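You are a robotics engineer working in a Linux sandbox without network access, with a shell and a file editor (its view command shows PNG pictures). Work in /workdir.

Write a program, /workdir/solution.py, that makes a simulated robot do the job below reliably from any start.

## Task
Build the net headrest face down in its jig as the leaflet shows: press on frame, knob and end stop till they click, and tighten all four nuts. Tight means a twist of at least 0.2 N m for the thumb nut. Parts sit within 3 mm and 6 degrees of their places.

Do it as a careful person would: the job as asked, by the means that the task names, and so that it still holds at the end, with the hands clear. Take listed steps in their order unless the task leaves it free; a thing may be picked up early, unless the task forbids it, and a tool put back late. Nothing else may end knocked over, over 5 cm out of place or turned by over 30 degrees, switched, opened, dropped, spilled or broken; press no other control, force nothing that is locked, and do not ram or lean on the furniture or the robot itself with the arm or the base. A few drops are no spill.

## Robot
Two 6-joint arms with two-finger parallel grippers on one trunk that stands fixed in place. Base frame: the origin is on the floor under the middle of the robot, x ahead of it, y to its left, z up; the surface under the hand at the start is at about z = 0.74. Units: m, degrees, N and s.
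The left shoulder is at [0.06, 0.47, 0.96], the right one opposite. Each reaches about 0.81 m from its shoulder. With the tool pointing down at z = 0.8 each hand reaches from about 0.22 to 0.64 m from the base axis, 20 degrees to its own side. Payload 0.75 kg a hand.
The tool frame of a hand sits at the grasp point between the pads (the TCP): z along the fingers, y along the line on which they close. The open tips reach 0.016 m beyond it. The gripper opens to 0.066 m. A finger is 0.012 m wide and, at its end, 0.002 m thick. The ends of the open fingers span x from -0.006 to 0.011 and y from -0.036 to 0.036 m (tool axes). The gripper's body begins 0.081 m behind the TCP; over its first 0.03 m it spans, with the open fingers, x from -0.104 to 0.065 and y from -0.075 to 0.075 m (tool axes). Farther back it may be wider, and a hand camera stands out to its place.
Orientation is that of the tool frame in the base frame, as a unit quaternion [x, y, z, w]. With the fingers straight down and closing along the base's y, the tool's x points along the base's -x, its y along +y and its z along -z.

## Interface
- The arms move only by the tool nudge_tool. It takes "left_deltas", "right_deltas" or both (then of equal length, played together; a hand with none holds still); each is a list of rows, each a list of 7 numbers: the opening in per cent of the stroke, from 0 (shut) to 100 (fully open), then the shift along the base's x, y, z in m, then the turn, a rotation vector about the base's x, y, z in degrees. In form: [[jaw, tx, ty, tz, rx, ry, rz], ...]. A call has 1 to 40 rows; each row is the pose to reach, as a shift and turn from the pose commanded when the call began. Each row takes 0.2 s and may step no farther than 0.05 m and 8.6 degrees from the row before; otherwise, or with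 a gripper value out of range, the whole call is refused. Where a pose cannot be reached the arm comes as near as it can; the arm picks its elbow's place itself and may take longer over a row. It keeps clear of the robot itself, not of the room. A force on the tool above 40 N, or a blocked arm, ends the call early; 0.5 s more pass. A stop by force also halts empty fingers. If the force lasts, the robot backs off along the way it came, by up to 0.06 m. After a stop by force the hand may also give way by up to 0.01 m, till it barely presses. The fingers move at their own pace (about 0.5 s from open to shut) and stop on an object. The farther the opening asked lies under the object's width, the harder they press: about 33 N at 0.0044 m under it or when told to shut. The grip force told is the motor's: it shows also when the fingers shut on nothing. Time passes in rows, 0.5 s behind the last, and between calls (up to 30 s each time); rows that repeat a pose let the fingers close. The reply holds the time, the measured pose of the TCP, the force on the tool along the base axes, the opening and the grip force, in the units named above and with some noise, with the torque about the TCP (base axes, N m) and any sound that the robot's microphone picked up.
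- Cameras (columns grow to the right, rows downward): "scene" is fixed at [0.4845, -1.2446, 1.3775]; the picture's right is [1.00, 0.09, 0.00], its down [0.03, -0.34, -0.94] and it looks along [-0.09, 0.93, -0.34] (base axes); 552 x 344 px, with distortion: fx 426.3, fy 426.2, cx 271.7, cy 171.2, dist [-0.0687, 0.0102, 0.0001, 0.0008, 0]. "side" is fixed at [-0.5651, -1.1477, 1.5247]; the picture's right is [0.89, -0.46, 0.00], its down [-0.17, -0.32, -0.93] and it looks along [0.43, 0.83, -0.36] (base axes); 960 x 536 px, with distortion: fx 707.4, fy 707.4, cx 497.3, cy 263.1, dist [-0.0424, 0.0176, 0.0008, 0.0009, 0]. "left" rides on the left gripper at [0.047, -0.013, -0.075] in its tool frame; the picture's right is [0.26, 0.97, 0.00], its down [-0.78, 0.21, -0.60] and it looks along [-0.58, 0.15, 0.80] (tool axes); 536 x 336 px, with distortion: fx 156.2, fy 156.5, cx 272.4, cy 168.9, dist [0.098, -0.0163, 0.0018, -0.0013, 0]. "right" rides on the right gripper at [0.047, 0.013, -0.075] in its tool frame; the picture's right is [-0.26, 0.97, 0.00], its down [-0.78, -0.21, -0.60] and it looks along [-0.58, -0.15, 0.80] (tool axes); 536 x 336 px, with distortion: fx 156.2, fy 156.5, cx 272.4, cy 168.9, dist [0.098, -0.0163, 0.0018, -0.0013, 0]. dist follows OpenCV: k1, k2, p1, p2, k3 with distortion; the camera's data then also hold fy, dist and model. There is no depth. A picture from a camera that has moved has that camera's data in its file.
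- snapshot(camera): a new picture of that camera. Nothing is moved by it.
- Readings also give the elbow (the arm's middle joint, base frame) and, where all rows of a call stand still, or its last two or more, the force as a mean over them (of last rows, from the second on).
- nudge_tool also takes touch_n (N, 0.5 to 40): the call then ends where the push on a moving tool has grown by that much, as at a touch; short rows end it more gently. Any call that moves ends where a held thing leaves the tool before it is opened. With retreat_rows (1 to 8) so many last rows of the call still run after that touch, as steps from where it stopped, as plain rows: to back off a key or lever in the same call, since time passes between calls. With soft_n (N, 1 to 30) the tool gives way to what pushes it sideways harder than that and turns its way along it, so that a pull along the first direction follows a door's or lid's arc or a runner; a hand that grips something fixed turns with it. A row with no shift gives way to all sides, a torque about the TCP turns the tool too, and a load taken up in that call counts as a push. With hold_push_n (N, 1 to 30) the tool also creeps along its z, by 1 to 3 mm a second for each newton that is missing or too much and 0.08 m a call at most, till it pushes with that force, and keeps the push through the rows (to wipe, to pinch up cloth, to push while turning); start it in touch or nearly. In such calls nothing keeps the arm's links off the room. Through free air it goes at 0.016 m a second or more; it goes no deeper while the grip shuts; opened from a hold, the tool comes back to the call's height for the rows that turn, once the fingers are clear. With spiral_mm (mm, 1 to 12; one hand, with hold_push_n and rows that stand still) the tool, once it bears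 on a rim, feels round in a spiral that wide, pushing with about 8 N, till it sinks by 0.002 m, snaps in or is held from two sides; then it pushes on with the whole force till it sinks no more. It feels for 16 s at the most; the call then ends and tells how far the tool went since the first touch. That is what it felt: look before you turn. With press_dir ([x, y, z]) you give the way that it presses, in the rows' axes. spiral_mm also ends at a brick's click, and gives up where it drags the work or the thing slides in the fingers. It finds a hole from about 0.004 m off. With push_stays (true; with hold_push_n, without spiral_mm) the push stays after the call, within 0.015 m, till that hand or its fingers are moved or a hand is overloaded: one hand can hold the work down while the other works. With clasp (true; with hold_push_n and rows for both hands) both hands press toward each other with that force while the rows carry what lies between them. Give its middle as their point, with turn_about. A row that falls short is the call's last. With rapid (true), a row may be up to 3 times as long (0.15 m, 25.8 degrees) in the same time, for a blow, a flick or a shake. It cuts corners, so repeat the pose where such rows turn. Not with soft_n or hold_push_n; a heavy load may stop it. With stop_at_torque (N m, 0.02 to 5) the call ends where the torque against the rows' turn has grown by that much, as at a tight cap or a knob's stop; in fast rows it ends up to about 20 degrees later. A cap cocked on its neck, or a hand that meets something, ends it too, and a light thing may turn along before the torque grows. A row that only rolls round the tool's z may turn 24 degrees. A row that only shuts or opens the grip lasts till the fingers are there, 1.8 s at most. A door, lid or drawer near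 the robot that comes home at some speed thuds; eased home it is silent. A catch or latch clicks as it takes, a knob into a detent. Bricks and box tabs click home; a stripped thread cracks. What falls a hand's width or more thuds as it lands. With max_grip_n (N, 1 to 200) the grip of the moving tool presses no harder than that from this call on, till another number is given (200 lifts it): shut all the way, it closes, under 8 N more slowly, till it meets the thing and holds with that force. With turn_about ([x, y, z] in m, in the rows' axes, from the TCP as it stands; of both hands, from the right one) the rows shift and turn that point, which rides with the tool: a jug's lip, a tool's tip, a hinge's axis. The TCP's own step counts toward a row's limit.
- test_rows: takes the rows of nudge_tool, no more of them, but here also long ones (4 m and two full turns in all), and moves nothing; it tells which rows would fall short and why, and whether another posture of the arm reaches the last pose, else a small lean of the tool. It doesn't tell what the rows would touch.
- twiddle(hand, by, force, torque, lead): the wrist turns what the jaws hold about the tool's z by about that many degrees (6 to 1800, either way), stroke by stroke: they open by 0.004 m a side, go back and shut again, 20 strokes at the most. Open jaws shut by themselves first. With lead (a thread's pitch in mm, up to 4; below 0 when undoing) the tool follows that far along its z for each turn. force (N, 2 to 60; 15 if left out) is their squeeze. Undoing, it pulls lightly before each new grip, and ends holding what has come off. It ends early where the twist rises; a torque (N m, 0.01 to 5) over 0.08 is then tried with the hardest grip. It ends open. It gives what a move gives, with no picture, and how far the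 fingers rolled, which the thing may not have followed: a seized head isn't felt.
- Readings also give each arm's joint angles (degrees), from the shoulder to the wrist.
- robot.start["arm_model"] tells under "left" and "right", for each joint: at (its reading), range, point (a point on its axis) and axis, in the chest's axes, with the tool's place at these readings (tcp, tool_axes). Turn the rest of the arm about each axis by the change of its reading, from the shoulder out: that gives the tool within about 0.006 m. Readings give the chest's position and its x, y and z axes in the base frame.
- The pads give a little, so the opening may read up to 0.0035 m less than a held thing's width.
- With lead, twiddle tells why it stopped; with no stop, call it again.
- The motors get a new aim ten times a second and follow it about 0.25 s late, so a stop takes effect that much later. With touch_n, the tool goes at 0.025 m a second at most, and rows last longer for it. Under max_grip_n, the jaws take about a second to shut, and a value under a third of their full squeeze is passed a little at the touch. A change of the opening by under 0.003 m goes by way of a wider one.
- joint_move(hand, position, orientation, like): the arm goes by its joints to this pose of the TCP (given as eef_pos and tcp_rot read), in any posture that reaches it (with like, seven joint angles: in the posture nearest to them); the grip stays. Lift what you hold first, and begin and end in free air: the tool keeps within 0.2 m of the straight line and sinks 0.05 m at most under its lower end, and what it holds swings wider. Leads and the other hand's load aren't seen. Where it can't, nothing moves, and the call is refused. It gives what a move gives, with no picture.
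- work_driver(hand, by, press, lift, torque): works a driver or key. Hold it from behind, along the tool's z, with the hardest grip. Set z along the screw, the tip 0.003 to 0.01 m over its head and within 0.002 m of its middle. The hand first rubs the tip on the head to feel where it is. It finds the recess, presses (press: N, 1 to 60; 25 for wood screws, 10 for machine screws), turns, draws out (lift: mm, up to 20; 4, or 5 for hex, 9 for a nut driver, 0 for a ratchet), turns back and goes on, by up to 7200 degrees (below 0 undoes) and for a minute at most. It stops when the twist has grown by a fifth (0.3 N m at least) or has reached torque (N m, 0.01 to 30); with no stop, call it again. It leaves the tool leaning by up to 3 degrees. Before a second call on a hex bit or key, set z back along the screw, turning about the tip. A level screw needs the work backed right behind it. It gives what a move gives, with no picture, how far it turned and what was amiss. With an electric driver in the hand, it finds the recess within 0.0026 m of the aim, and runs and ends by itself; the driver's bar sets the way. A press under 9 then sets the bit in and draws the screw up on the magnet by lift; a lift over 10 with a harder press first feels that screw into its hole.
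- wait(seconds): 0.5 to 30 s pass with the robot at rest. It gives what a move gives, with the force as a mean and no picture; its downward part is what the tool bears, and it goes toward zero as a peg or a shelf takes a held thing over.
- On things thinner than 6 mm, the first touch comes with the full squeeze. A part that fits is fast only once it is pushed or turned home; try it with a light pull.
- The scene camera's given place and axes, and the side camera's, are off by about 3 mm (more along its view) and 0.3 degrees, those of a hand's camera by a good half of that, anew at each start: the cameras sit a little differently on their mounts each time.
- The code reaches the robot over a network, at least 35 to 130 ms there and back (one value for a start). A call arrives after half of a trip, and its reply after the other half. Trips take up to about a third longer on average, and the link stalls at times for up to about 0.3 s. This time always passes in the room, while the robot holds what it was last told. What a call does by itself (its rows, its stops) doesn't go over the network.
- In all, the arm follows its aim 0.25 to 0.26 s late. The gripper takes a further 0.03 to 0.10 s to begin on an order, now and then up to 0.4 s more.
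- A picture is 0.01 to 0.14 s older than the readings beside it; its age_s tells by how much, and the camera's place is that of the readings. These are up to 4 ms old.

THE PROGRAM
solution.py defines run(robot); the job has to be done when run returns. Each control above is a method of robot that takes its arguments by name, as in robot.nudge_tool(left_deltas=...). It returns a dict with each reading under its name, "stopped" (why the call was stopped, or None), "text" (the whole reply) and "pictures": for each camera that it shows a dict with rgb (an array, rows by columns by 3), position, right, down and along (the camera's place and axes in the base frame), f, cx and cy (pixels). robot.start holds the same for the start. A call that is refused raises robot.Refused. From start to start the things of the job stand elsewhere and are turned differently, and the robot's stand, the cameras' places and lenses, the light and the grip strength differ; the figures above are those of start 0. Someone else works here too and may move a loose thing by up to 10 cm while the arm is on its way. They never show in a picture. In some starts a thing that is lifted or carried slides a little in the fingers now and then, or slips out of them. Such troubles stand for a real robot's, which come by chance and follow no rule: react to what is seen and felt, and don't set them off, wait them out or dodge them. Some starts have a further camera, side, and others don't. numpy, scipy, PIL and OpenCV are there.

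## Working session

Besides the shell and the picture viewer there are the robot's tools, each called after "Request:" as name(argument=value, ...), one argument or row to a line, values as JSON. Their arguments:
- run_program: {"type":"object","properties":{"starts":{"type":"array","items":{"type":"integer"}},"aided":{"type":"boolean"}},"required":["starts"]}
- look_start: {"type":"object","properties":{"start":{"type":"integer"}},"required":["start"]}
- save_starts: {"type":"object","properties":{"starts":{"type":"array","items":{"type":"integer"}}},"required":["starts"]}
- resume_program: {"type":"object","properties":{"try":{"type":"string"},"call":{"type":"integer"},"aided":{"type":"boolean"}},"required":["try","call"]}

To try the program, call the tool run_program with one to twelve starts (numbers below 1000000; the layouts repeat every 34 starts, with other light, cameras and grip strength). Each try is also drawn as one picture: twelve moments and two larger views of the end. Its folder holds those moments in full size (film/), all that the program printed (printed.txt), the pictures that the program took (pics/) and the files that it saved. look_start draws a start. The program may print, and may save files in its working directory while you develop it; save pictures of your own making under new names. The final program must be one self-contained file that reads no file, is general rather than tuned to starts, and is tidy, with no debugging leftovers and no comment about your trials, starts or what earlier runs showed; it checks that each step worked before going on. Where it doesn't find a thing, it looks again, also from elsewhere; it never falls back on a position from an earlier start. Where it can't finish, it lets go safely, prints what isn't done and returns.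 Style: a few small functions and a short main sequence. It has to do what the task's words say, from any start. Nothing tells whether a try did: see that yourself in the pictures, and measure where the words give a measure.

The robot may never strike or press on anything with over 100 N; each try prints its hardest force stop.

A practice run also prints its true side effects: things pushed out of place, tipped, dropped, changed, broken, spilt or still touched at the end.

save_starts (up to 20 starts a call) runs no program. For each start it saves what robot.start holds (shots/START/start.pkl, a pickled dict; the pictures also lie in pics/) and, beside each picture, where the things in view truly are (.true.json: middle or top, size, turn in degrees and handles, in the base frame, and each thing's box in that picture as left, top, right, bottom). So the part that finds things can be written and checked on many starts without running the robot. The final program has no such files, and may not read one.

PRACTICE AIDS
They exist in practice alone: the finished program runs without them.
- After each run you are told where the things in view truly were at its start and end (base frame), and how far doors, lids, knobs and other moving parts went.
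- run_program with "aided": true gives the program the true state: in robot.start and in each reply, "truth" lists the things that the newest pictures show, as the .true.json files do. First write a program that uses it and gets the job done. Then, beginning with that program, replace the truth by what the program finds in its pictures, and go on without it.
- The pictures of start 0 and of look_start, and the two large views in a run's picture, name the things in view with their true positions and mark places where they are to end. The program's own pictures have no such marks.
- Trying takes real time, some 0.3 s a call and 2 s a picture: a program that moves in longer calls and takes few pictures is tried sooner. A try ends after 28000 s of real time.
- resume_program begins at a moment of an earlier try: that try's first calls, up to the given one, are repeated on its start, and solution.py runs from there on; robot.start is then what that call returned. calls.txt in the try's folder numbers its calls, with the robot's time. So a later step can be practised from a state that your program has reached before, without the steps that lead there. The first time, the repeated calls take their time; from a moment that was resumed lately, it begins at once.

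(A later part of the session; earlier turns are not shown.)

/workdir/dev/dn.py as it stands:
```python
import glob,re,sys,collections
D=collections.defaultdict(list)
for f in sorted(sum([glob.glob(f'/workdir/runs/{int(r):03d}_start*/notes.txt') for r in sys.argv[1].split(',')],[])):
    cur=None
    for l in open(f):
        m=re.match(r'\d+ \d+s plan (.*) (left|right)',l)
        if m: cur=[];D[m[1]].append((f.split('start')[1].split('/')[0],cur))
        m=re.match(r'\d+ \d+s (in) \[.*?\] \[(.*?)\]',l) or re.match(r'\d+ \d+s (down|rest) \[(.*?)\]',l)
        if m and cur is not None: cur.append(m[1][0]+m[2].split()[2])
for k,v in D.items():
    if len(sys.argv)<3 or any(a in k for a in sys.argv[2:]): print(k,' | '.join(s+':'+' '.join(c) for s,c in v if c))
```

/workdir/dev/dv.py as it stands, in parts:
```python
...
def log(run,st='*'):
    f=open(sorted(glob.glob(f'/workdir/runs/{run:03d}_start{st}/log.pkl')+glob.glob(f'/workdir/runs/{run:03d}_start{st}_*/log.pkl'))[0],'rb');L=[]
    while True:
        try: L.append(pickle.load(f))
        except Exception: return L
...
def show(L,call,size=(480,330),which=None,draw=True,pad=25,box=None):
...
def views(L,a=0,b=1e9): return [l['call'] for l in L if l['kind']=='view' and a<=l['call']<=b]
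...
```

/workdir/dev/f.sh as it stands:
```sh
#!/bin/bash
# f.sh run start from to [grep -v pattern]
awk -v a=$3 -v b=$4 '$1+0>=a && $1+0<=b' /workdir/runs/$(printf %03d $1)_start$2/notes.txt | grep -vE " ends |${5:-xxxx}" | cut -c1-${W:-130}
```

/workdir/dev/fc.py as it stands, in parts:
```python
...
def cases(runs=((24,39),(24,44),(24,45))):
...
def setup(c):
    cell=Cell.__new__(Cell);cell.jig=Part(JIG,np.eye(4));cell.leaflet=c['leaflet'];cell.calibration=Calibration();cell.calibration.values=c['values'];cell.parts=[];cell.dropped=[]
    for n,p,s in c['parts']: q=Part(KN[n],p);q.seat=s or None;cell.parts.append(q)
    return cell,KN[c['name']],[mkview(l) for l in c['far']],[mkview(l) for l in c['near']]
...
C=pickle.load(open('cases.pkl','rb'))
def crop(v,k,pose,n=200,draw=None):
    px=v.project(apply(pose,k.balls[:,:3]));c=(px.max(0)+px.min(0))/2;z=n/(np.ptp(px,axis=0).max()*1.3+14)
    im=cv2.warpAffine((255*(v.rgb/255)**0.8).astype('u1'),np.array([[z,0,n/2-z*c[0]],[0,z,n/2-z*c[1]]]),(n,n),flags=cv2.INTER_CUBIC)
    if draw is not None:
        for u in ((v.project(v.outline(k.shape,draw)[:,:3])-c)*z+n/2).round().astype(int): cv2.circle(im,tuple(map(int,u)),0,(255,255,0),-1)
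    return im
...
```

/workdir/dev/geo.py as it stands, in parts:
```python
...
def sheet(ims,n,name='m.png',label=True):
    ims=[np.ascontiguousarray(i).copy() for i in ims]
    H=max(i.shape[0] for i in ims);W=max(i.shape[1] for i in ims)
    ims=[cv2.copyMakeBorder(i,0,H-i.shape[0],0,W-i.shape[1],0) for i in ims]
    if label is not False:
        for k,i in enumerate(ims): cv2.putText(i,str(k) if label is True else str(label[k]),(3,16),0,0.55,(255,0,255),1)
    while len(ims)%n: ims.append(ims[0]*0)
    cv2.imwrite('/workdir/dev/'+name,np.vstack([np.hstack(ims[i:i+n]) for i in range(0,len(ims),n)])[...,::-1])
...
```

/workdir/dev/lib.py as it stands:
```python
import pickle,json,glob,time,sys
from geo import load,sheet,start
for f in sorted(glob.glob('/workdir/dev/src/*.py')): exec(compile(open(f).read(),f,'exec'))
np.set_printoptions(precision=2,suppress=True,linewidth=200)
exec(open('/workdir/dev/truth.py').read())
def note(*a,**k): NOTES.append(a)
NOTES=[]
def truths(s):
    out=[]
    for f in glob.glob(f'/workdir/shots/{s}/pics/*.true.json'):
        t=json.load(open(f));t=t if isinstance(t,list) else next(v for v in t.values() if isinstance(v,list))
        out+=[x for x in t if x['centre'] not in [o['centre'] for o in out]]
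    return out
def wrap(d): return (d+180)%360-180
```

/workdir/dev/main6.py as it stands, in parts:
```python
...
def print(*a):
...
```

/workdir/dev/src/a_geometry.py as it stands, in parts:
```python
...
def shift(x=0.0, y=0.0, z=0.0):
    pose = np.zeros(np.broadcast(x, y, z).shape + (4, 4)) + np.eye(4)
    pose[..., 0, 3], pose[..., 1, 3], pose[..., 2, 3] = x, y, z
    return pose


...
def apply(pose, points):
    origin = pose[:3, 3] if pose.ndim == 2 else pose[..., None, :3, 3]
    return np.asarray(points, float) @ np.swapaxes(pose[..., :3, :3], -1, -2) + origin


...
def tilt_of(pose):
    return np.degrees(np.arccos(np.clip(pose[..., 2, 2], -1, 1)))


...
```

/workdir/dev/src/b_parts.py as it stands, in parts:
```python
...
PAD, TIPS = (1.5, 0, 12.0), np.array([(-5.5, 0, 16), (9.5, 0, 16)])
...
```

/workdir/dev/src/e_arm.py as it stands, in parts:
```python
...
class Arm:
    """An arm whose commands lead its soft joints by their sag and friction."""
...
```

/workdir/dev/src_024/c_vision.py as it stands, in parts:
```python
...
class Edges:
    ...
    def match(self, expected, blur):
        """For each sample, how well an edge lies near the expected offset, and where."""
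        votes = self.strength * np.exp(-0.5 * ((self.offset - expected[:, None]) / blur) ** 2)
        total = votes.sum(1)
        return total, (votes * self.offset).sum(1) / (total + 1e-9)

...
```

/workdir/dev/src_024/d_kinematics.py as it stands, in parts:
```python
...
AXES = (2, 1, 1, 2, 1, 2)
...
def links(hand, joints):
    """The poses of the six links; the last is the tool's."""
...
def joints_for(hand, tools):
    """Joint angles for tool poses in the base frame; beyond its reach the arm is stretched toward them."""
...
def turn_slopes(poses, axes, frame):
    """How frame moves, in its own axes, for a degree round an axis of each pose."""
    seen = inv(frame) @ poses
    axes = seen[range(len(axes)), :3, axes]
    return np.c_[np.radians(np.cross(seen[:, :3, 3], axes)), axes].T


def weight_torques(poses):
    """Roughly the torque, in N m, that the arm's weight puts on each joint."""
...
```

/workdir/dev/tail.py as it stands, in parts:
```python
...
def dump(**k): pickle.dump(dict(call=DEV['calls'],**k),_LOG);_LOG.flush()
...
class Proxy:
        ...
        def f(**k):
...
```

```bash
cd /workdir/dev; cat > tq.py <<'E'
from dv import *
for s in eval(sys.argv[2]):
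    L=log(int(sys.argv[1]),s);o=[];prev=None;n=0
    for i,l in enumerate(L):
        if l['kind']=='nudge_tool':
            if 'stop_at_torque' in l['args']:
                h='left' if 'left_deltas' in l['args'] else 'right';r=l['r'];f=next(x for x in L[i:] if x['kind']=='follow')
                o.append(('%.0f'%(100*r[h+'_wrist_torque'][2]))+('/%.1f'%f['err'][5] if not r['stopped'] else 'S' if 'torque grew' in r['stopped'] else 'X')+('!%.0f'%np.linalg.norm(f['err'][:3]) if np.linalg.norm(f['err'][:3])>4 and not r['stopped'] else ''));g=prev[h+'_grasp_force']
            prev=l['r']
        if l['kind']=='snapshot' and o: print(s,h[0],g,len(o),' '.join(o[:2]+['..']+o[-6-6*(len(o)>20):]));o=[]
E
python tq.py 25 "43,48,51,53,54"; python tq.py 24 "37,"; grep -h "down\|plan frame\|snap" ../runs/025_start{43,48,51,53,54}/notes.txt | grep -A5 "plan frame" | grep -v "^--" | cut -c1-110
```

```text
43 r 32.8 35 3/-0.2 10/-0.3 .. 10/0.0 5/-0.1 10/-0.1 13/-0.2 11/0.2 10/0.0 5/0.1 6/-0.3 7/-0.3 30/1.7 -19S -32S
43 l 33.3 15 2/-0.2 3/0.2 .. 7/0.4 0/0.4 5/0.4 8/0.8 -28S -27S
43 l 33.2 14 2/0.2 4/0.0 .. 3/0.1 8/0.1 5/0.1 4/0.1 -7S -15S
43 l 32.9 14 8/0.3 3/0.2 .. 7/0.4 5/0.5 0/0.2 10/0.8 -7S -7S
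48 r 31.0 25 11/1.1 12/1.4 .. 11/1.4 -6/1.3 10/1.2 10/1.5 9/1.5 10/1.5 9/1.3 13/1.2 11/1.0 42/2.1 -15S -35S
48 l 30.7 23 7/0.4 11/0.8 .. 6/0.3 -4/0.4 8/0.4 8/0.1 -6/-0.2 1/0.1 6/0.4 8/0.4 7/0.4 9/0.4 -22S -22S
48 r 30.7 16 18/1.1 -2/0.1 .. 12/0.4 6/0.8 3/0.7 7/0.6 -11S -28S
48 l 31.0 14 5/0.4 4/0.3 .. 2/0.6 2/0.1 7/0.3 0/0.5 -9S -22S
51 r 24.5 25 14/0.6!5 10/0.6 .. 10/0.2 16/0.4 6/0.6 8/0.2 9/0.4 11/0.1 9/0.1 9/0.3 11/0.1 16/1.9 -16S -17S
51 l 25.9 20 4/-0.0 6/-0.1 .. 5/-0.2 1/-0.2 2/-0.1 12/0.2 -21S -6S
51 r 24.9 15 11/0.7!6 8/0.6 .. 7/0.6 9/0.7 11/0.6 5/0.1 -12S -17S
51 l 24.3 14 1/0.2 3/0.2 .. 5/0.2 3/0.4 3/0.2 4/0.1 -10S -14S
53 r 26.3 22 8/0.5 12/0.7 .. 6/0.4 3/0.0 3/-0.0 8/0.6 6/1.0!11 33/2.2 40/2.6 32/2.1!4 24/2.4 36/2.4 1X 0X
53 l 27.0 14 5/0.7 5/0.7 .. 8/1.0 2/0.4 6/0.6 8/0.7 -10S -11S
53 r 26.6 14 2/0.5 2/0.3 .. 3/0.4 2/0.5 6/0.5 7/0.6 -14S -9S
53 l 26.7 14 5/0.4 4/0.0 .. 3/0.2 5/0.5 -1/0.1 6/0.5 -8S -28S
54 r 32.6 25 11/0.3 10/0.0 .. 9/0.0 12/-0.1 11/-0.4 9/-0.2 8/-0.3 8/-0.2 14/0.3 9/-0.5 9/-0.2 23/0.3 -26S -18S
54 l 32.6 22 13/0.4 8/0.1 .. 10/0.2 13/0.0 11/0.3 9/0.0 9/-0.2 10/-0.0 10/0.1 7/0.2 10/0.3 6/0.2 -12S -12S
54 r 32.9 17 4/0.2 4/0.4 .. 3/0.2 1/0.2 5/0.0 4/0.3 -6S -12S
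54 l 33.3 14 6/0.3 5/0.1 .. 2/0.4 5/0.2 4/0.3 3/0.5 -17S -17S
145 354s plan frame left 2.22 [-34.9 19.7 19.9] [90.0 0.0 -164.0] [0.0 0.0 26.0]
163 388s REPLY nudge_tool None | heard: snap
164 388s down [-0.9 0.7 0.2 0.0 -0.1 -0.1] 0.00 1
203 469s down [-0.0 -0.7 2.8 -0.1 0.1 -0.1] 1.80 0
226 510s down [0.3 0.2 1.4 0.2 -0.1 0.0] 1.80 0
277 616s down [0.3 0.2 3.2 0.7 0.3 0.1] 1.80 0
120 316s plan frame left 3.27 [-34.9 23.9 18.8] [90.0 0.0 -140.0] [0.0 0.0 26.0]
141 365s down [1.7 -1.6 1.2 -0.4 0.1 0.2] 0.00 0
142 367s REPLY nudge_tool None | heard: snap
143 367s down [1.5 -1.3 0.7 -0.4 0.4 0.1] 0.00 1
186 462s down [0.3 -0.3 1.1 -0.1 -2.5 -0.2] 1.80 0
228 547s down [0.3 0.3 3.0 0.1 0.0 0.1] 1.80 0
140 388s plan frame left 5.94 [-36.4 7.6 23.1] [90.0 -8.0 -148.0] [0.0 0.0 26.0]
162 437s down [1.5 0.9 1.2 -0.1 -0.3 0.2] 0.00 0
163 439s REPLY nudge_tool None | heard: snap
164 439s down [0.8 0.5 0.5 -0.2 0.1 0.2] 0.00 1
206 518s down [-0.4 0.7 1.3 -0.1 0.3 0.2] 1.80 0
229 558s down [-0.7 -0.4 1.0 -0.1 0.2 0.0] 1.80 0
186 475s plan frame left 0.49 [-34.9 6.3 19.9] [90.0 0.0 -156.0] [0.0 0.0 26.0]
204 507s REPLY nudge_tool None | heard: snap
205 507s down [0.8 -2.6 0.7 -0.1 0.1 0.0] 0.00 1
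249 580s down [-0.0 -0.4 2.0 -0.3 0.2 0.0] 1.80 0
271 614s down [-0.6 -0.3 2.6 1.3 0.0 -0.0] 1.80 0
294 655s down [0.1 0.6 2.7 0.9 -0.2 0.1] 1.80 0
123 317s plan frame left 0.35 [-34.9 -4.7 19.9] [-90.0 0.0 -164.0] [-157.8 404.6 0.0]
139 355s plan frame left 3.03 [-34.9 23.9 18.8] [90.0 0.0 -140.0] [0.0 0.0 26.0]
157 389s REPLY nudge_tool None | heard: snap
158 389s down [0.9 -0.1 0.3 -0.6 0.3 0.3] 0.00 1
184 432s down [0.2 0.3 2.9 -0.0 1.9 0.2] 1.80 0
207 473s down [0.3 0.9 1.2 0.3 -0.1 -0.1] 1.80 0
249 557s down [0.3 -0.2 1.7 -0.0 -0.3 0.2] 1.80 0
```

```bash
cd /workdir/dev; cat > q.py <<'E'
from dv import *
L=log(25,47);print([l['r']['text'][:420] for l in L if l['call']==148 and 'r' in l],[l['r']['text'] for l in L if l['call']==145 and 'r' in l])
for st in (47,51,43):
  L=log(25,st);X=[]
  for l in L:
    if l['kind']=='nudge_tool': r=l['r']
    if l['kind']=='follow' and not r['stopped']:
        h=l['hand'];P=links(h,l['q']);ax=P[range(6),:3,AXES];F=np.array(r[h+'_ft_force']);T=np.array(r[h+'_wrist_torque'])
        tau=((np.cross((P[-1,:3,3]-P[:,:3,3])/1e3,F)+T)*ax).sum(1);X.append([joints_for(h,l['aim'])-l['q'],tau,weight_torques(P),np.full(6,h=='left')])
  X=np.array(X,float);o=[]
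  for j in range(6):
    A=np.c_[-X[:,1,j],X[:,2,j],X[:,3,j],1-X[:,3,j]];c=np.linalg.lstsq(A,X[:,0,j],rcond=None)[0];o.append('%.2f(g %.2f, res %.2f/%.2f)'%(c[0],c[1],(A@c-X[:,0,j]).std(),X[:,0,j].std()))
  print(st,*o)
E
python q.py; ./f.sh 25 48 880 906 truth; python dn.py 25 knob "end stop" frame | cut -c1-400
```

```text
['clock: 373.8\nleft_eef_pos: [0.544, 0.0375, 0.7821]\nleft_tcp_rot: [-0.661, 0.673, -0.236, -0.235]\nleft_ft_force: [-6.0, 5.1, 4.1]\nleft_wrist_torque: [-0.37, -0.51, 0.39]\nleft_width: 0.0539\nleft_grasp_force: 32.9\nleft_joint angles: [32.3, 62.5, 0.0, 48.6, 41.4, 53.7, 100.5]\nleft_elbow: [0.3079, 0.313, 1.0461]\nright_eef_pos: [0.269, -0.4705, 1.0416]\nright_tcp_rot: [0.0, 0.996, -0.001, 0.089]\nright_ft_force: [0.9, 0.1, 0'] ['taken']
47 0.03(g 0.00, res 0.14/0.14) 0.30(g -0.09, res 0.52/0.75) 0.09(g 0.04, res 0.45/0.47) 0.58(g -0.44, res 0.24/0.30) 0.09(g -0.60, res 0.38/0.42) -0.30(g -36.42, res 0.31/0.33)
51 0.09(g 0.00, res 0.15/0.17) 0.20(g -0.02, res 0.70/0.77) 0.14(g -0.14, res 0.46/0.55) 0.18(g -0.76, res 0.22/0.28) -0.04(g -0.14, res 0.36/0.37) 0.94(g -7.43, res 0.32/0.32)
43 0.06(g 0.00, res 0.14/0.16) 0.27(g -0.04, res 0.68/0.87) 0.15(g -0.25, res 0.41/0.56) 0.34(g -0.63, res 0.20/0.25) -0.00(g 0.16, res 0.35/0.36) 1.25(g 23.23, res 0.28/0.29)
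881 2111s held [-0.7 -0.3 0.0 -0.1 1.2 -0.0] 0.81 [-1.1 -0.3 0.6 -0.1 3.3 -0.1] 0.80
882 2114s in [0.0 0.0] [-0.4 0.0 1.7 -0.2 0.1 -0.0] 8
883 2115s REPLY nudge_tool None | heard: snap
884 2115s held [-0.5 -0.1 -0.0 0.2 0.0 0.0] 0.82 [-0.5 -0.1 -0.2 0.5 -0.2 0.0] 0.88
884 2115s down [-0.2 -0.1 -0.7 -1.0 0.5 0.7] 0.00 1
887 2119s rest [-2.3 1.1 1.6 -0.6 -3.0 -0.0] 0.80
887 2119s == step 21 knob cpu 118
887 2119s plan knob left 0.08 [4.7 0.0 33.9] [-0.0 0.0 -164.0] [-92.1 0.0 92.2]
890 2131s seen [-0.6 0.2 0.1 -0.0 0.0 -0.1] 0.72
892 2133s seen [-0.2 -0.1 0.1 0.0 -0.0 -0.0] 0.82
894 2135s seen [0.2 -0.3 0.4 -0.0 -0.0 -0.0] 0.76
895 2137s at grip [1.0 0.5 1.0 -0.0 -0.2 0.3]
896 2138s width 26.40 28.00 [1.1 0.2 1.0 -0.1 -0.2 0.2]
898 2140s held [-0.2 0.3 -0.2 0.0 -0.4 0.0] 0.78 [0.3 0.2 -0.9 -0.1 -2.3 -0.1] 0.86
900 2148s held [-0.4 0.6 -0.2 -0.0 -0.3 0.0] 0.81 [0.3 0.3 -1.1 -0.0 -1.9 -0.0] 0.86
902 2150s held [-0.4 0.5 -0.2 0.0 -0.4 0.0] 0.79 [0.3 0.3 -1.3 -0.0 -0.8 0.0] 0.82
904 2152s held [-0.5 0.6 -0.2 0.0 -0.5 0.0] 0.69 [0.2 0.4 -1.3 0.1 -5.6 0.1] 0.71
905 2154s in [0.0 0.0] [3.6 -0.4 5.5 -0.5 -0.7 0.0] 8
end stop 43:i1.8 d-1.1 r-0.8 | 48:i1.7 d-0.7 r1.6 | 51:i2.4 d-1.1 r-1.4 | 53:i1.1 d0.4 r-1.0 | 54:i2.5 d-0.4 r-0.2
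frame 43:i1.7 d0.2 r0.1 | 47:i3.8 d1.2 d0.5 d-0.1 | 48:i4.3 d1.2 d0.7 r-0.2 | 51:i3.0 d1.2 d0.5 r-0.4 | 53:i4.4 d0.7 r-0.1 | 54:i1.7 d0.3 r-0.3
knob 43:i2.4 d-0.6 r0.1 | 48:i5.5 d5.6 d3.8 d-0.3 i6.2 i4.2 d1.4 d-0.1 d-2.4 i-2.8 d-3.1 d-2.9 d-4.6 i2.0 d-6.0 d-12.9 d-12.2 i1.9 d1.0 d-10.7 d-11.8 i3.6 d-6.7 d-8.0 d-13.6 i1.6 d-8.4 d-8.3 d-14.1 i1.5 d-8.0 d-3.3 d-13.6 i-0.7 d-6.1 d-9.7 d-14.0 i1.7 d-7.7 d-9.4 d-13.5 i1.0 d-3.1 d-14.0 d-13.3 i-1.7 d-4.7 d-12.7 d-14.4 i-3.7 d-6.7 d-13.0 d-13.5 i-2.3 d-5.7 d-6.9 d-14.1 i-1.0 d-3.4 d-12.8 d-14.0 |
```

```bash
cd /workdir/dev; cat > q.py <<'E'
from dv import *
X=[]
for run,st in ((25,47),(25,48),(25,51),(24,44),(24,39),(24,37),(23,42),(23,63)):
  L=log(run,st)
  for l in L:
    if l['kind']=='nudge_tool': r=l['r']
    if l['kind']=='follow' and not r['stopped'] and l['held'] and not l['free'] and l['err'][2]>5.5:
        h=l['hand'];P=links(h,l['q']);ax=P[range(6),:3,AXES];F=np.array(r[h+'_ft_force']);T=np.array(r[h+'_wrist_torque'])
        tau=((np.cross((P[-1,:3,3]-P[:,:3,3])/1e3,F)+T)*ax).sum(1);d=joints_for(h,l['aim'])-l['q']-l['trim']-Arm.SAG[0]-Arm.SAG[1]*weight_torques(P);X.append([d,tau])
        if len(X)%7==1: print(st,l['call'],l['held'],l['err'][:3].round(),F.round(),d.round(1),(-tau).round(1))
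X=np.array(X);print(len(X))
for j in range(6):
    d,t=X[:,0,j],-X[:,1,j];print(j,'%.2f %.2f  r %.2f'%(d@t/(t@t),d@d/(d@t),np.corrcoef(d,t)[0,1]))
E
python q.py
```

```text
47 144 frame [ 1. -2.  8.] [-13.  10.   9.] [-0.1  1.5  0.1  0.4 -0.6  0.5] [ 0.9  2.6 -1.6  0.2 -3.1  0.1]
48 360 clamp [1. 2. 6.] [-13.  -9.   5.] [ 0.1  1.4 -0.  -0.1 -0.2 -0.1] [-1.2  1.3 -2.  -0.  -2.6 -0.1]
48 910 knob [ 5. -2. 14.] [-4.  5.  8.] [-0.1  1.8  0.5 -0.2  0.2 -0.2] [-0.2  4.1  1.2 -0.2 -0.9  0. ]
51 163 frame [ 2. -1.  8.] [-14.  11.   8.] [-0.2  1.3  0.6  0.4 -0.9  0.3] [ 0.9  1.7 -2.   0.4 -3.1  0.1]
44 292 tilt pawl [ 2. -2.  6.] [-9.  2.  9.] [ 0.2  1.3 -0.  -0.2 -0.4  0.8] [ 1.3  3.2 -0.6 -0.  -1.9 -0. ]
44 887 thumb nut [-0.  1.  6.] [-11.  -8.   6.] [-0.2  1.5 -0.3  0.3 -0.5 -0.6] [-0.5  2.2 -1.3 -0.2 -2.4 -0.1]
44 924 thumb nut [0. 1. 6.] [ 2.  2. 11.] [-0.2  1.4  0.7  0.1 -0.6 -0.6] [-0.   7.   4.4 -0.3  0.9 -0. ]
44 958 thumb nut [4. 3. 9.] [ 1. -1.  5.] [ 0.1  1.   1.1 -0.  -0.5  0.1] [ 0.5  3.1  1.7 -0.1  0.1 -0. ]
44 1218 knob [ 2. -0. 10.] [-5.  7.  7.] [-0.   1.8 -0.3 -0.3  0.1  0.2] [-0.8  3.5  0.3 -0.4 -1.4 -0.1]
39 562 lift pawl [0. 1. 8.] [-3. -3. 14.] [-0.3  1.4  0.9  0.4 -1.1  0. ] [-0.4  7.2  3.   0.5 -0.7 -0.1]
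39 879 thumb nut [2. 1. 6.] [ 1.  1. 10.] [ 0.1  1.2  1.1  0.2 -0.5 -0.1] [-0.1  6.   3.3  0.1  0.3 -0. ]
39 900 thumb nut [2. 1. 6.] [4. 4. 9.] [ 0.2  1.1  1.3 -0.2 -0.8  0.2] [-0.   5.9  4.2  0.1  1.3 -0. ]
42 122 net panel [ 1. -1.  6.] [-14.  11.   5.] [-0.1  1.4  0.   0.1 -0.4  0.1] [ 1.   0.2 -2.4  0.1 -3.   0. ]
63 418 clamp [2. 0. 7.] [13.  7.  1.] [ 0.2 -0.8  1.3  0.1 -1.  -0.3] [ 1.8  2.   3.4 -0.4  2.6 -0. ]
98
0 0.09 0.88  r 0.30
1 0.27 0.34  r 0.43
2 0.18 0.36  r 0.59
3 0.45 1.46  r 0.57
4 0.20 0.67  r 0.25
5 3.34 15.36  r 0.48
```

```bash
cd /workdir/dev; ./f.sh 25 40 104 150 truth | head -24; ./f.sh 25 46 378 402 truth; grep -E "FLIP|RIGHT|true part" ../runs/025_start46/notes.txt | cut -d' ' -f3- | tr '\n' ';'; cat > q.py <<'E'
from dv import *
L=log(25,46);A=[show(L,c,(400,260)) for c in views(L,388,397)][:4]
L=log(25,48);A+=[show(L,c,(400,260),which=1,pad=30) for c in (904,907,909,911)]
sheet(A,4,label=False)
E
python q.py
```

```text
104 311s seen [-1.0 -1.1 -0.0 0.0 0.0 -0.5] 0.88
106 313s seen [0.1 0.3 -0.1 -0.0 -0.0 -0.8] 0.92
108 315s seen [0.1 -0.0 -0.3 0.0 0.0 0.2] 0.86
109 317s at grip [1.3 0.2 1.4 -0.1 0.2 0.5]
110 318s width 19.50 22.00 [1.9 0.7 1.2 -0.0 0.1 0.4]
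112 320s held [0.9 0.6 0.2 -0.4 0.1 0.2] 0.76 [-0.4 0.4 3.0 -0.6 -0.6 0.3] 0.94
114 326s held [0.9 0.6 0.2 -0.3 -1.9 0.1] 0.58 [-0.1 0.4 2.5 -0.6 -3.0 0.3] 0.75
379 979s true part liner [-172.0 -322.0 8.0] 0 0.64 1.48
379 979s FLIP cover 1.98
379 979s plan cover right 1.98 [0.0 6.3 19.4] [90.0 0.0 -156.0] [-146.6 -451.2 54.0]
382 990s seen [-0.2 0.3 -0.4 -0.0 -0.0 -0.2] 0.88
384 992s seen [-0.1 -0.0 -0.5 0.0 0.0 0.1] 0.86
386 994s seen [0.3 -0.3 -0.7 0.0 0.0 -0.0] 0.86
387 996s at grip [-1.0 0.6 -1.4 0.1 0.1 0.1]
388 997s width 43.40 44.00 [-1.1 0.3 -1.5 0.1 0.1 0.0]
390 999s held [-0.0 0.2 -0.0 -0.2 -0.4 -0.1] 0.91 [-0.0 0.2 -0.0 -0.3 -0.4 -0.2] 0.91
392 1006s held [-0.6 0.1 -0.2 -0.8 0.9 -0.2] 0.61 [-0.8 0.1 -0.4 -1.1 1.4 -0.3] 0.61
401 1026s true part cover [-161.0 -416.0 110.0] 48 0.38 46.97
401 1026s FLIP cover 8.23
401 1026s plan cover right 8.23 [-0.1 -11.3 -3.2] [90.0 0.0 45.0] [-173.1 -467.9 11.9]
FLIP end stop 4.17;true part end stop [-77.0 -479.0 11.0] 84 0.82 84.24;FLIP end stop 3.44;true part end stop [-85.0 -470.0 7.0] 180 0.86 178.89;RIGHT end stop 178.89 4.01;true part end stop [-198.0 -449.0 11.0] 90 0.82 88.57;RIGHT end stop 88.57 2.66;true part end stop [-94.0 -298.0 7.0] 0 0.85 0.22;FLIP tilt pawl 2.84;true part tilt pawl [-158.0 -314.0 12.0] 90 0.73 91.18;FLIP tilt pawl 5.33;true part tilt pawl [-157.0 -315.0 7.0] 90 0.72 90.38;RIGHT tilt pawl 90.38 1.81;true part tilt pawl [-191.0 -465.0 7.0] 90 0.69 86.69;RIGHT tilt pawl 86.69 4.05;true part tilt pawl [-76.0 -469.0 7.0] 0 0.82 1.11;FLIP clamp 3.99;true part clamp [-115.0 332.0 13.0] 90 0.67 91.10;FLIP clamp inf;RIGHT clamp 91.10 3.79;true part clamp [-175.0 360.0 7.0] 0 0.63 2.50;FLIP liner 3.79;true part liner [-157.0 -313.0 8.0] 90 0.61 91.19;FLIP liner 3.33;true part liner [-155.0 -316.0 8.0] 180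 0.63 176.97;RIGHT liner 176.97 3.31;true part liner [-176.0 -466.0 8.0] 90 0.64 89.55;RIGHT liner 89.55 3.32;true part liner [-172.0 -322.0 8.0] 0 0.64 1.48;FLIP cover 1.98;true part cover [-161.0 -416.0 110.0] 48 0.38 46.97;FLIP cover 8.23;
```

View /workdir/dev/m.png

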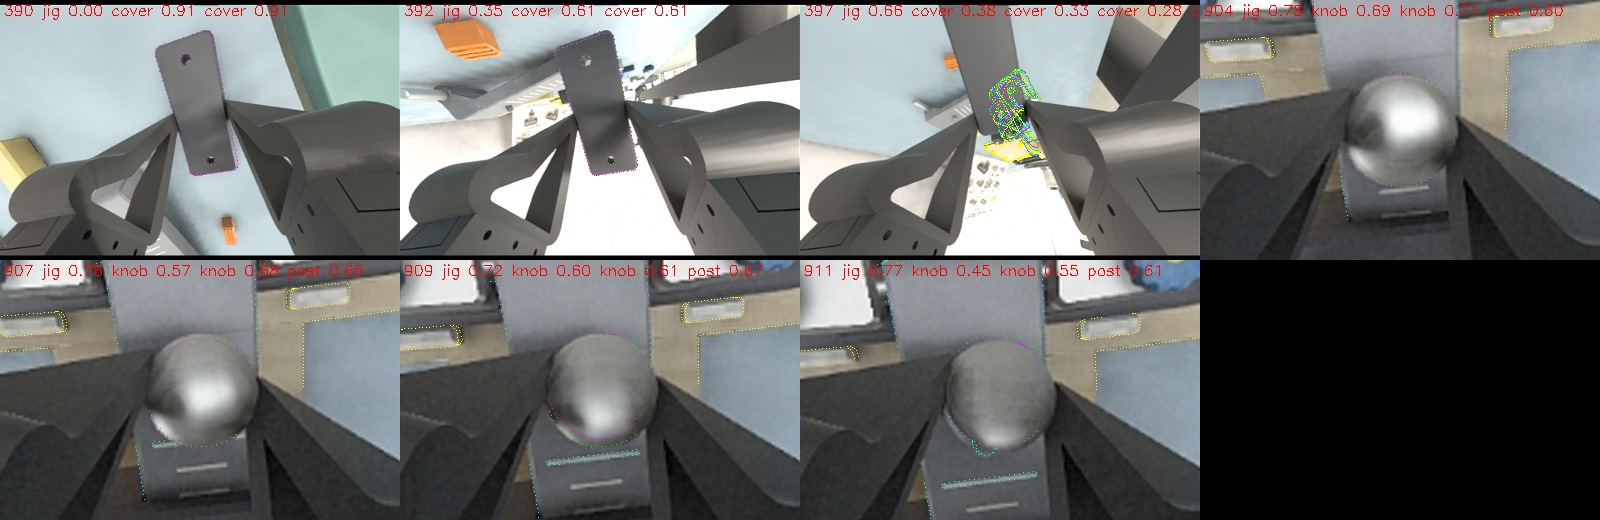

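```bash
cd /workdir/dev; cat > q.py <<'E'
from dv import *
CJ=np.array([1.33,.216,.252,.73,1.55,5.5])
for st in (48,47,53):
  L=log(25,st);seen=set()
  for l in L:
    if l['kind']=='follow' and l['held'] in ('knob','end stop','frame','thumb nut') and not l['free'] and l['tool'][2,3]>(40 if l['held']=='frame' else 85) and abs(l['tool'][1,3])<90 and l['held'] not in seen:
        seen.add(l['held']);P=links(l['hand'],l['q']);J=turn_slopes(P,AXES,shift(*apply(P[-1],PAD)))[:3];C=J@np.diag(CJ)@np.degrees(J.T)/1e3;F=np.linalg.solve(C,[0,0,-7])
        print(st,l['held'],l['q'].round(),'tilt %.0f'%tilt_of(-P[-1]),'F for 7mm',F.round(1),'move for 5N',(C@[0,0,-5]).round(1))
E
python q.py; cat > q.py <<'E'
import glob,re,collections,numpy as np
D=collections.defaultdict(list)
for f in glob.glob('/workdir/runs/02[345]_start*/notes.txt'):
    if '025_start48' in f or '024_start44' in f: continue
    for l in open(f):
        m=re.match(r'\d+ \d+s plan (.*) (left|right)',l)
        if m: k=m[1]
        m=re.match(r'\d+ \d+s (in) \[.*?\] \[(.*?)\]',l) or re.match(r'\d+ \d+s (down) \[(.*?)\]',l)
        if m: v=list(map(float,m[2].split()));D[k,m[1]].append(np.hypot(*v[:2]))
for k,v in D.items(): print(k,len(v),np.sort(v)[-5:].round(1),end='; ')
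E
python q.py; cat > q.py <<'E'
from fc import *
import fc
C2=cases(((25,46),(25,40),(25,53)));pickle.dump(C[:28]+C2,open('cases.pkl','wb'));C=C[:28]+C2
ims=[];lab=[]
for i,c in enumerate(C):
    if i>=28:
        print(i,c['id'],c['name'],c['t']['tilt'],len(c['far']),end='; ')
        if i in (28,29,31,32,33,35,36,38,39):
            cell,k,far,near=setup(c);ims+=[crop(v,k,c['pose'],170) for v in near];lab+=[i]*3
sheet(ims,9,label=lab)
E
python q.py
```

```text
48 frame [ -32.   62.   48.  -41.   55. -104.] tilt 39 F for 7mm [ 2.8 -2.8 -4.9] move for 5N [ -4.1   3.3 -11.3]
48 thumb nut [ 40.  58.  39.   4.  67. 159.] tilt 17 F for 7mm [ 2.5  2.3 -4.7] move for 5N [ -3.8  -3.4 -11.2]
48 end stop [ 58.  47.  57.   1.  71. 156.] tilt 6 F for 7mm [ 1.3  2.2 -5.3] move for 5N [-2.  -3.3 -8.5]
48 knob [-49.  52.  45.   9.  69. 147.] tilt 17 F for 7mm [ 2.  -2.  -4.5] move for 5N [ -3.2   3.1 -10.5]
47 frame [ -33.   61.   51.  -40.   53. -101.] tilt 38 F for 7mm [ 3.  -2.9 -5.1] move for 5N [ -4.2   3.3 -11.2]
53 frame [ -39.   56.   55.  -26.   54. -121.] tilt 27 F for 7mm [ 2.8 -3.  -5.6] move for 5N [ -4.1   3.8 -10.4]
53 thumb nut [  47.   53.   46.   -5.   71. -154.] tilt 11 F for 7mm [ 2.   2.  -4.9] move for 5N [-3.1 -3.1 -9.7]
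53 end stop [62. 47. 56.  5. 76. 80.] tilt 5 F for 7mm [ 0.9  1.9 -5.4] move for 5N [-1.3 -2.9 -7.8]
53 knob [ -46.   49.   50.  -11.   75. -127.] tilt 12 F for 7mm [ 1.5 -1.8 -4.8] move for 5N [-2.1  2.9 -8.9]
('net panel', 'in') 28 [2.1 2.3 2.4 3.5 5.5]; ('net panel', 'down') 26 [ 2.   5.6  6.   6.6 10.3]; ('cushion', 'in') 18 [1.6 1.9 2.1 2.6 2.8]; ('cushion', 'down') 20 [2.5 2.9 3.4 4.3 5.1]; ('frame', 'in') 14 [1.  1.5 1.8 1.9 2.3]; ('frame', 'down') 16 [1.9 1.9 2.1 2.2 2.7]; ('tilt pawl', 'in') 26 [2.8 3.3 3.7 4.1 4.6]; ('tilt pawl', 'down') 12 [0.7 0.8 1.9 2.5 2.8]; ('liner', 'in') 53 [3.1 3.1 3.3 4.9 5.1]; ('liner', 'down') 22 [0.9 0.9 1.1 1.2 1.5]; ('saddle', 'in') 18 [1.1 1.7 1.8 2.5 3.6]; ('saddle', 'down') 11 [0.8 0.8 0.8 1.  1.3]; ('lift pawl', 'in') 20 [2.  2.3 3.1 3.1 3.7]; ('lift pawl', 'down') 17 [0.9 1.  1.1 1.3 1.3]; ('post', 'in') 10 [1.3 1.7 1.7 1.9 2.2]; ('post', 'down') 10 [1.1 1.6 1.7 1.8 1.9]; ('clamp', 'in') 21 [1.3 1.6 1.7 1.8 2. ]; ('clamp', 'down') 19 [1.1 1.1 1.1 1.3 1.3]; ('cover', 'in') 9 [0.6 0.7 1.  1.4 1.5]; ('cover', 'down') 8 [1.2 1.2 1.3 1.3 1.4]; ('thumb nut', 'in') 46 [2.4 2.8 2.9 3.  3.5]; ('thumb nut', 'down') 33 [1.  1.6 2.1 2.4 7.3]; ('end stop', 'in') 6 [0.3 0.3 0.8 1.  1.5]; ('end stop', 'down') 6 [0.1 0.1 0.1 0.4 0.7]; ('knob', 'in') 13 [1.8 1.8 2.3 2.7 3.7]; ('knob', 'down') 7 [0.7 1.  1.4 2.1 2.5]; 28 46/95 end stop 84 0; 29 46/117 end stop 180 0; 30 46/138 end stop 90 0; 31 46/160 end stop 0 0; 32 46/182 tilt pawl 90 0; 33 46/205 tilt pawl 90 0; 34 46/226 tilt pawl 90 0; 35 46/249 tilt pawl 0 0; 36 46/271 clamp 90 0; 37 46/294 clamp 0 0; 38 46/316 liner 90 0; 39 46/337 liner 180 0; 40 46/358 liner 90 0; 41 46/379 liner 0 0; 42 46/401 cover 48 0; 43 40/101 end stop 90 0; 44 53/98 net panel -1 3; 45 53/449 cover -1 3; 46 53/477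 cover -1 3; 
```

View /workdir/dev/m.png

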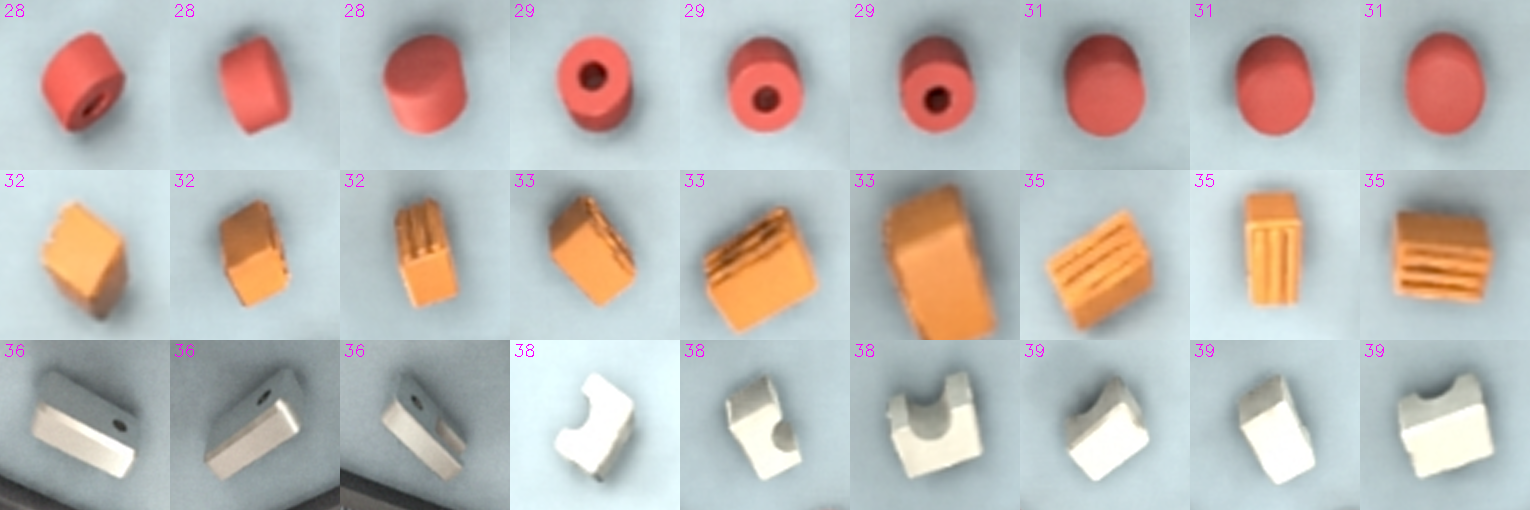

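```bash
cd /workdir/dev; wc -l src/*.py
```

```text
  232 src/a_geometry.py
  209 src/b_parts.py
  152 src/c_vision.py
  123 src/d_kinematics.py
  143 src/e_arm.py
  325 src/f_plan.py
   86 src/g_cell.py
  409 src/h_survey.py
  204 src/i_build.py
   32 src/j_main.py
 1915 total
```

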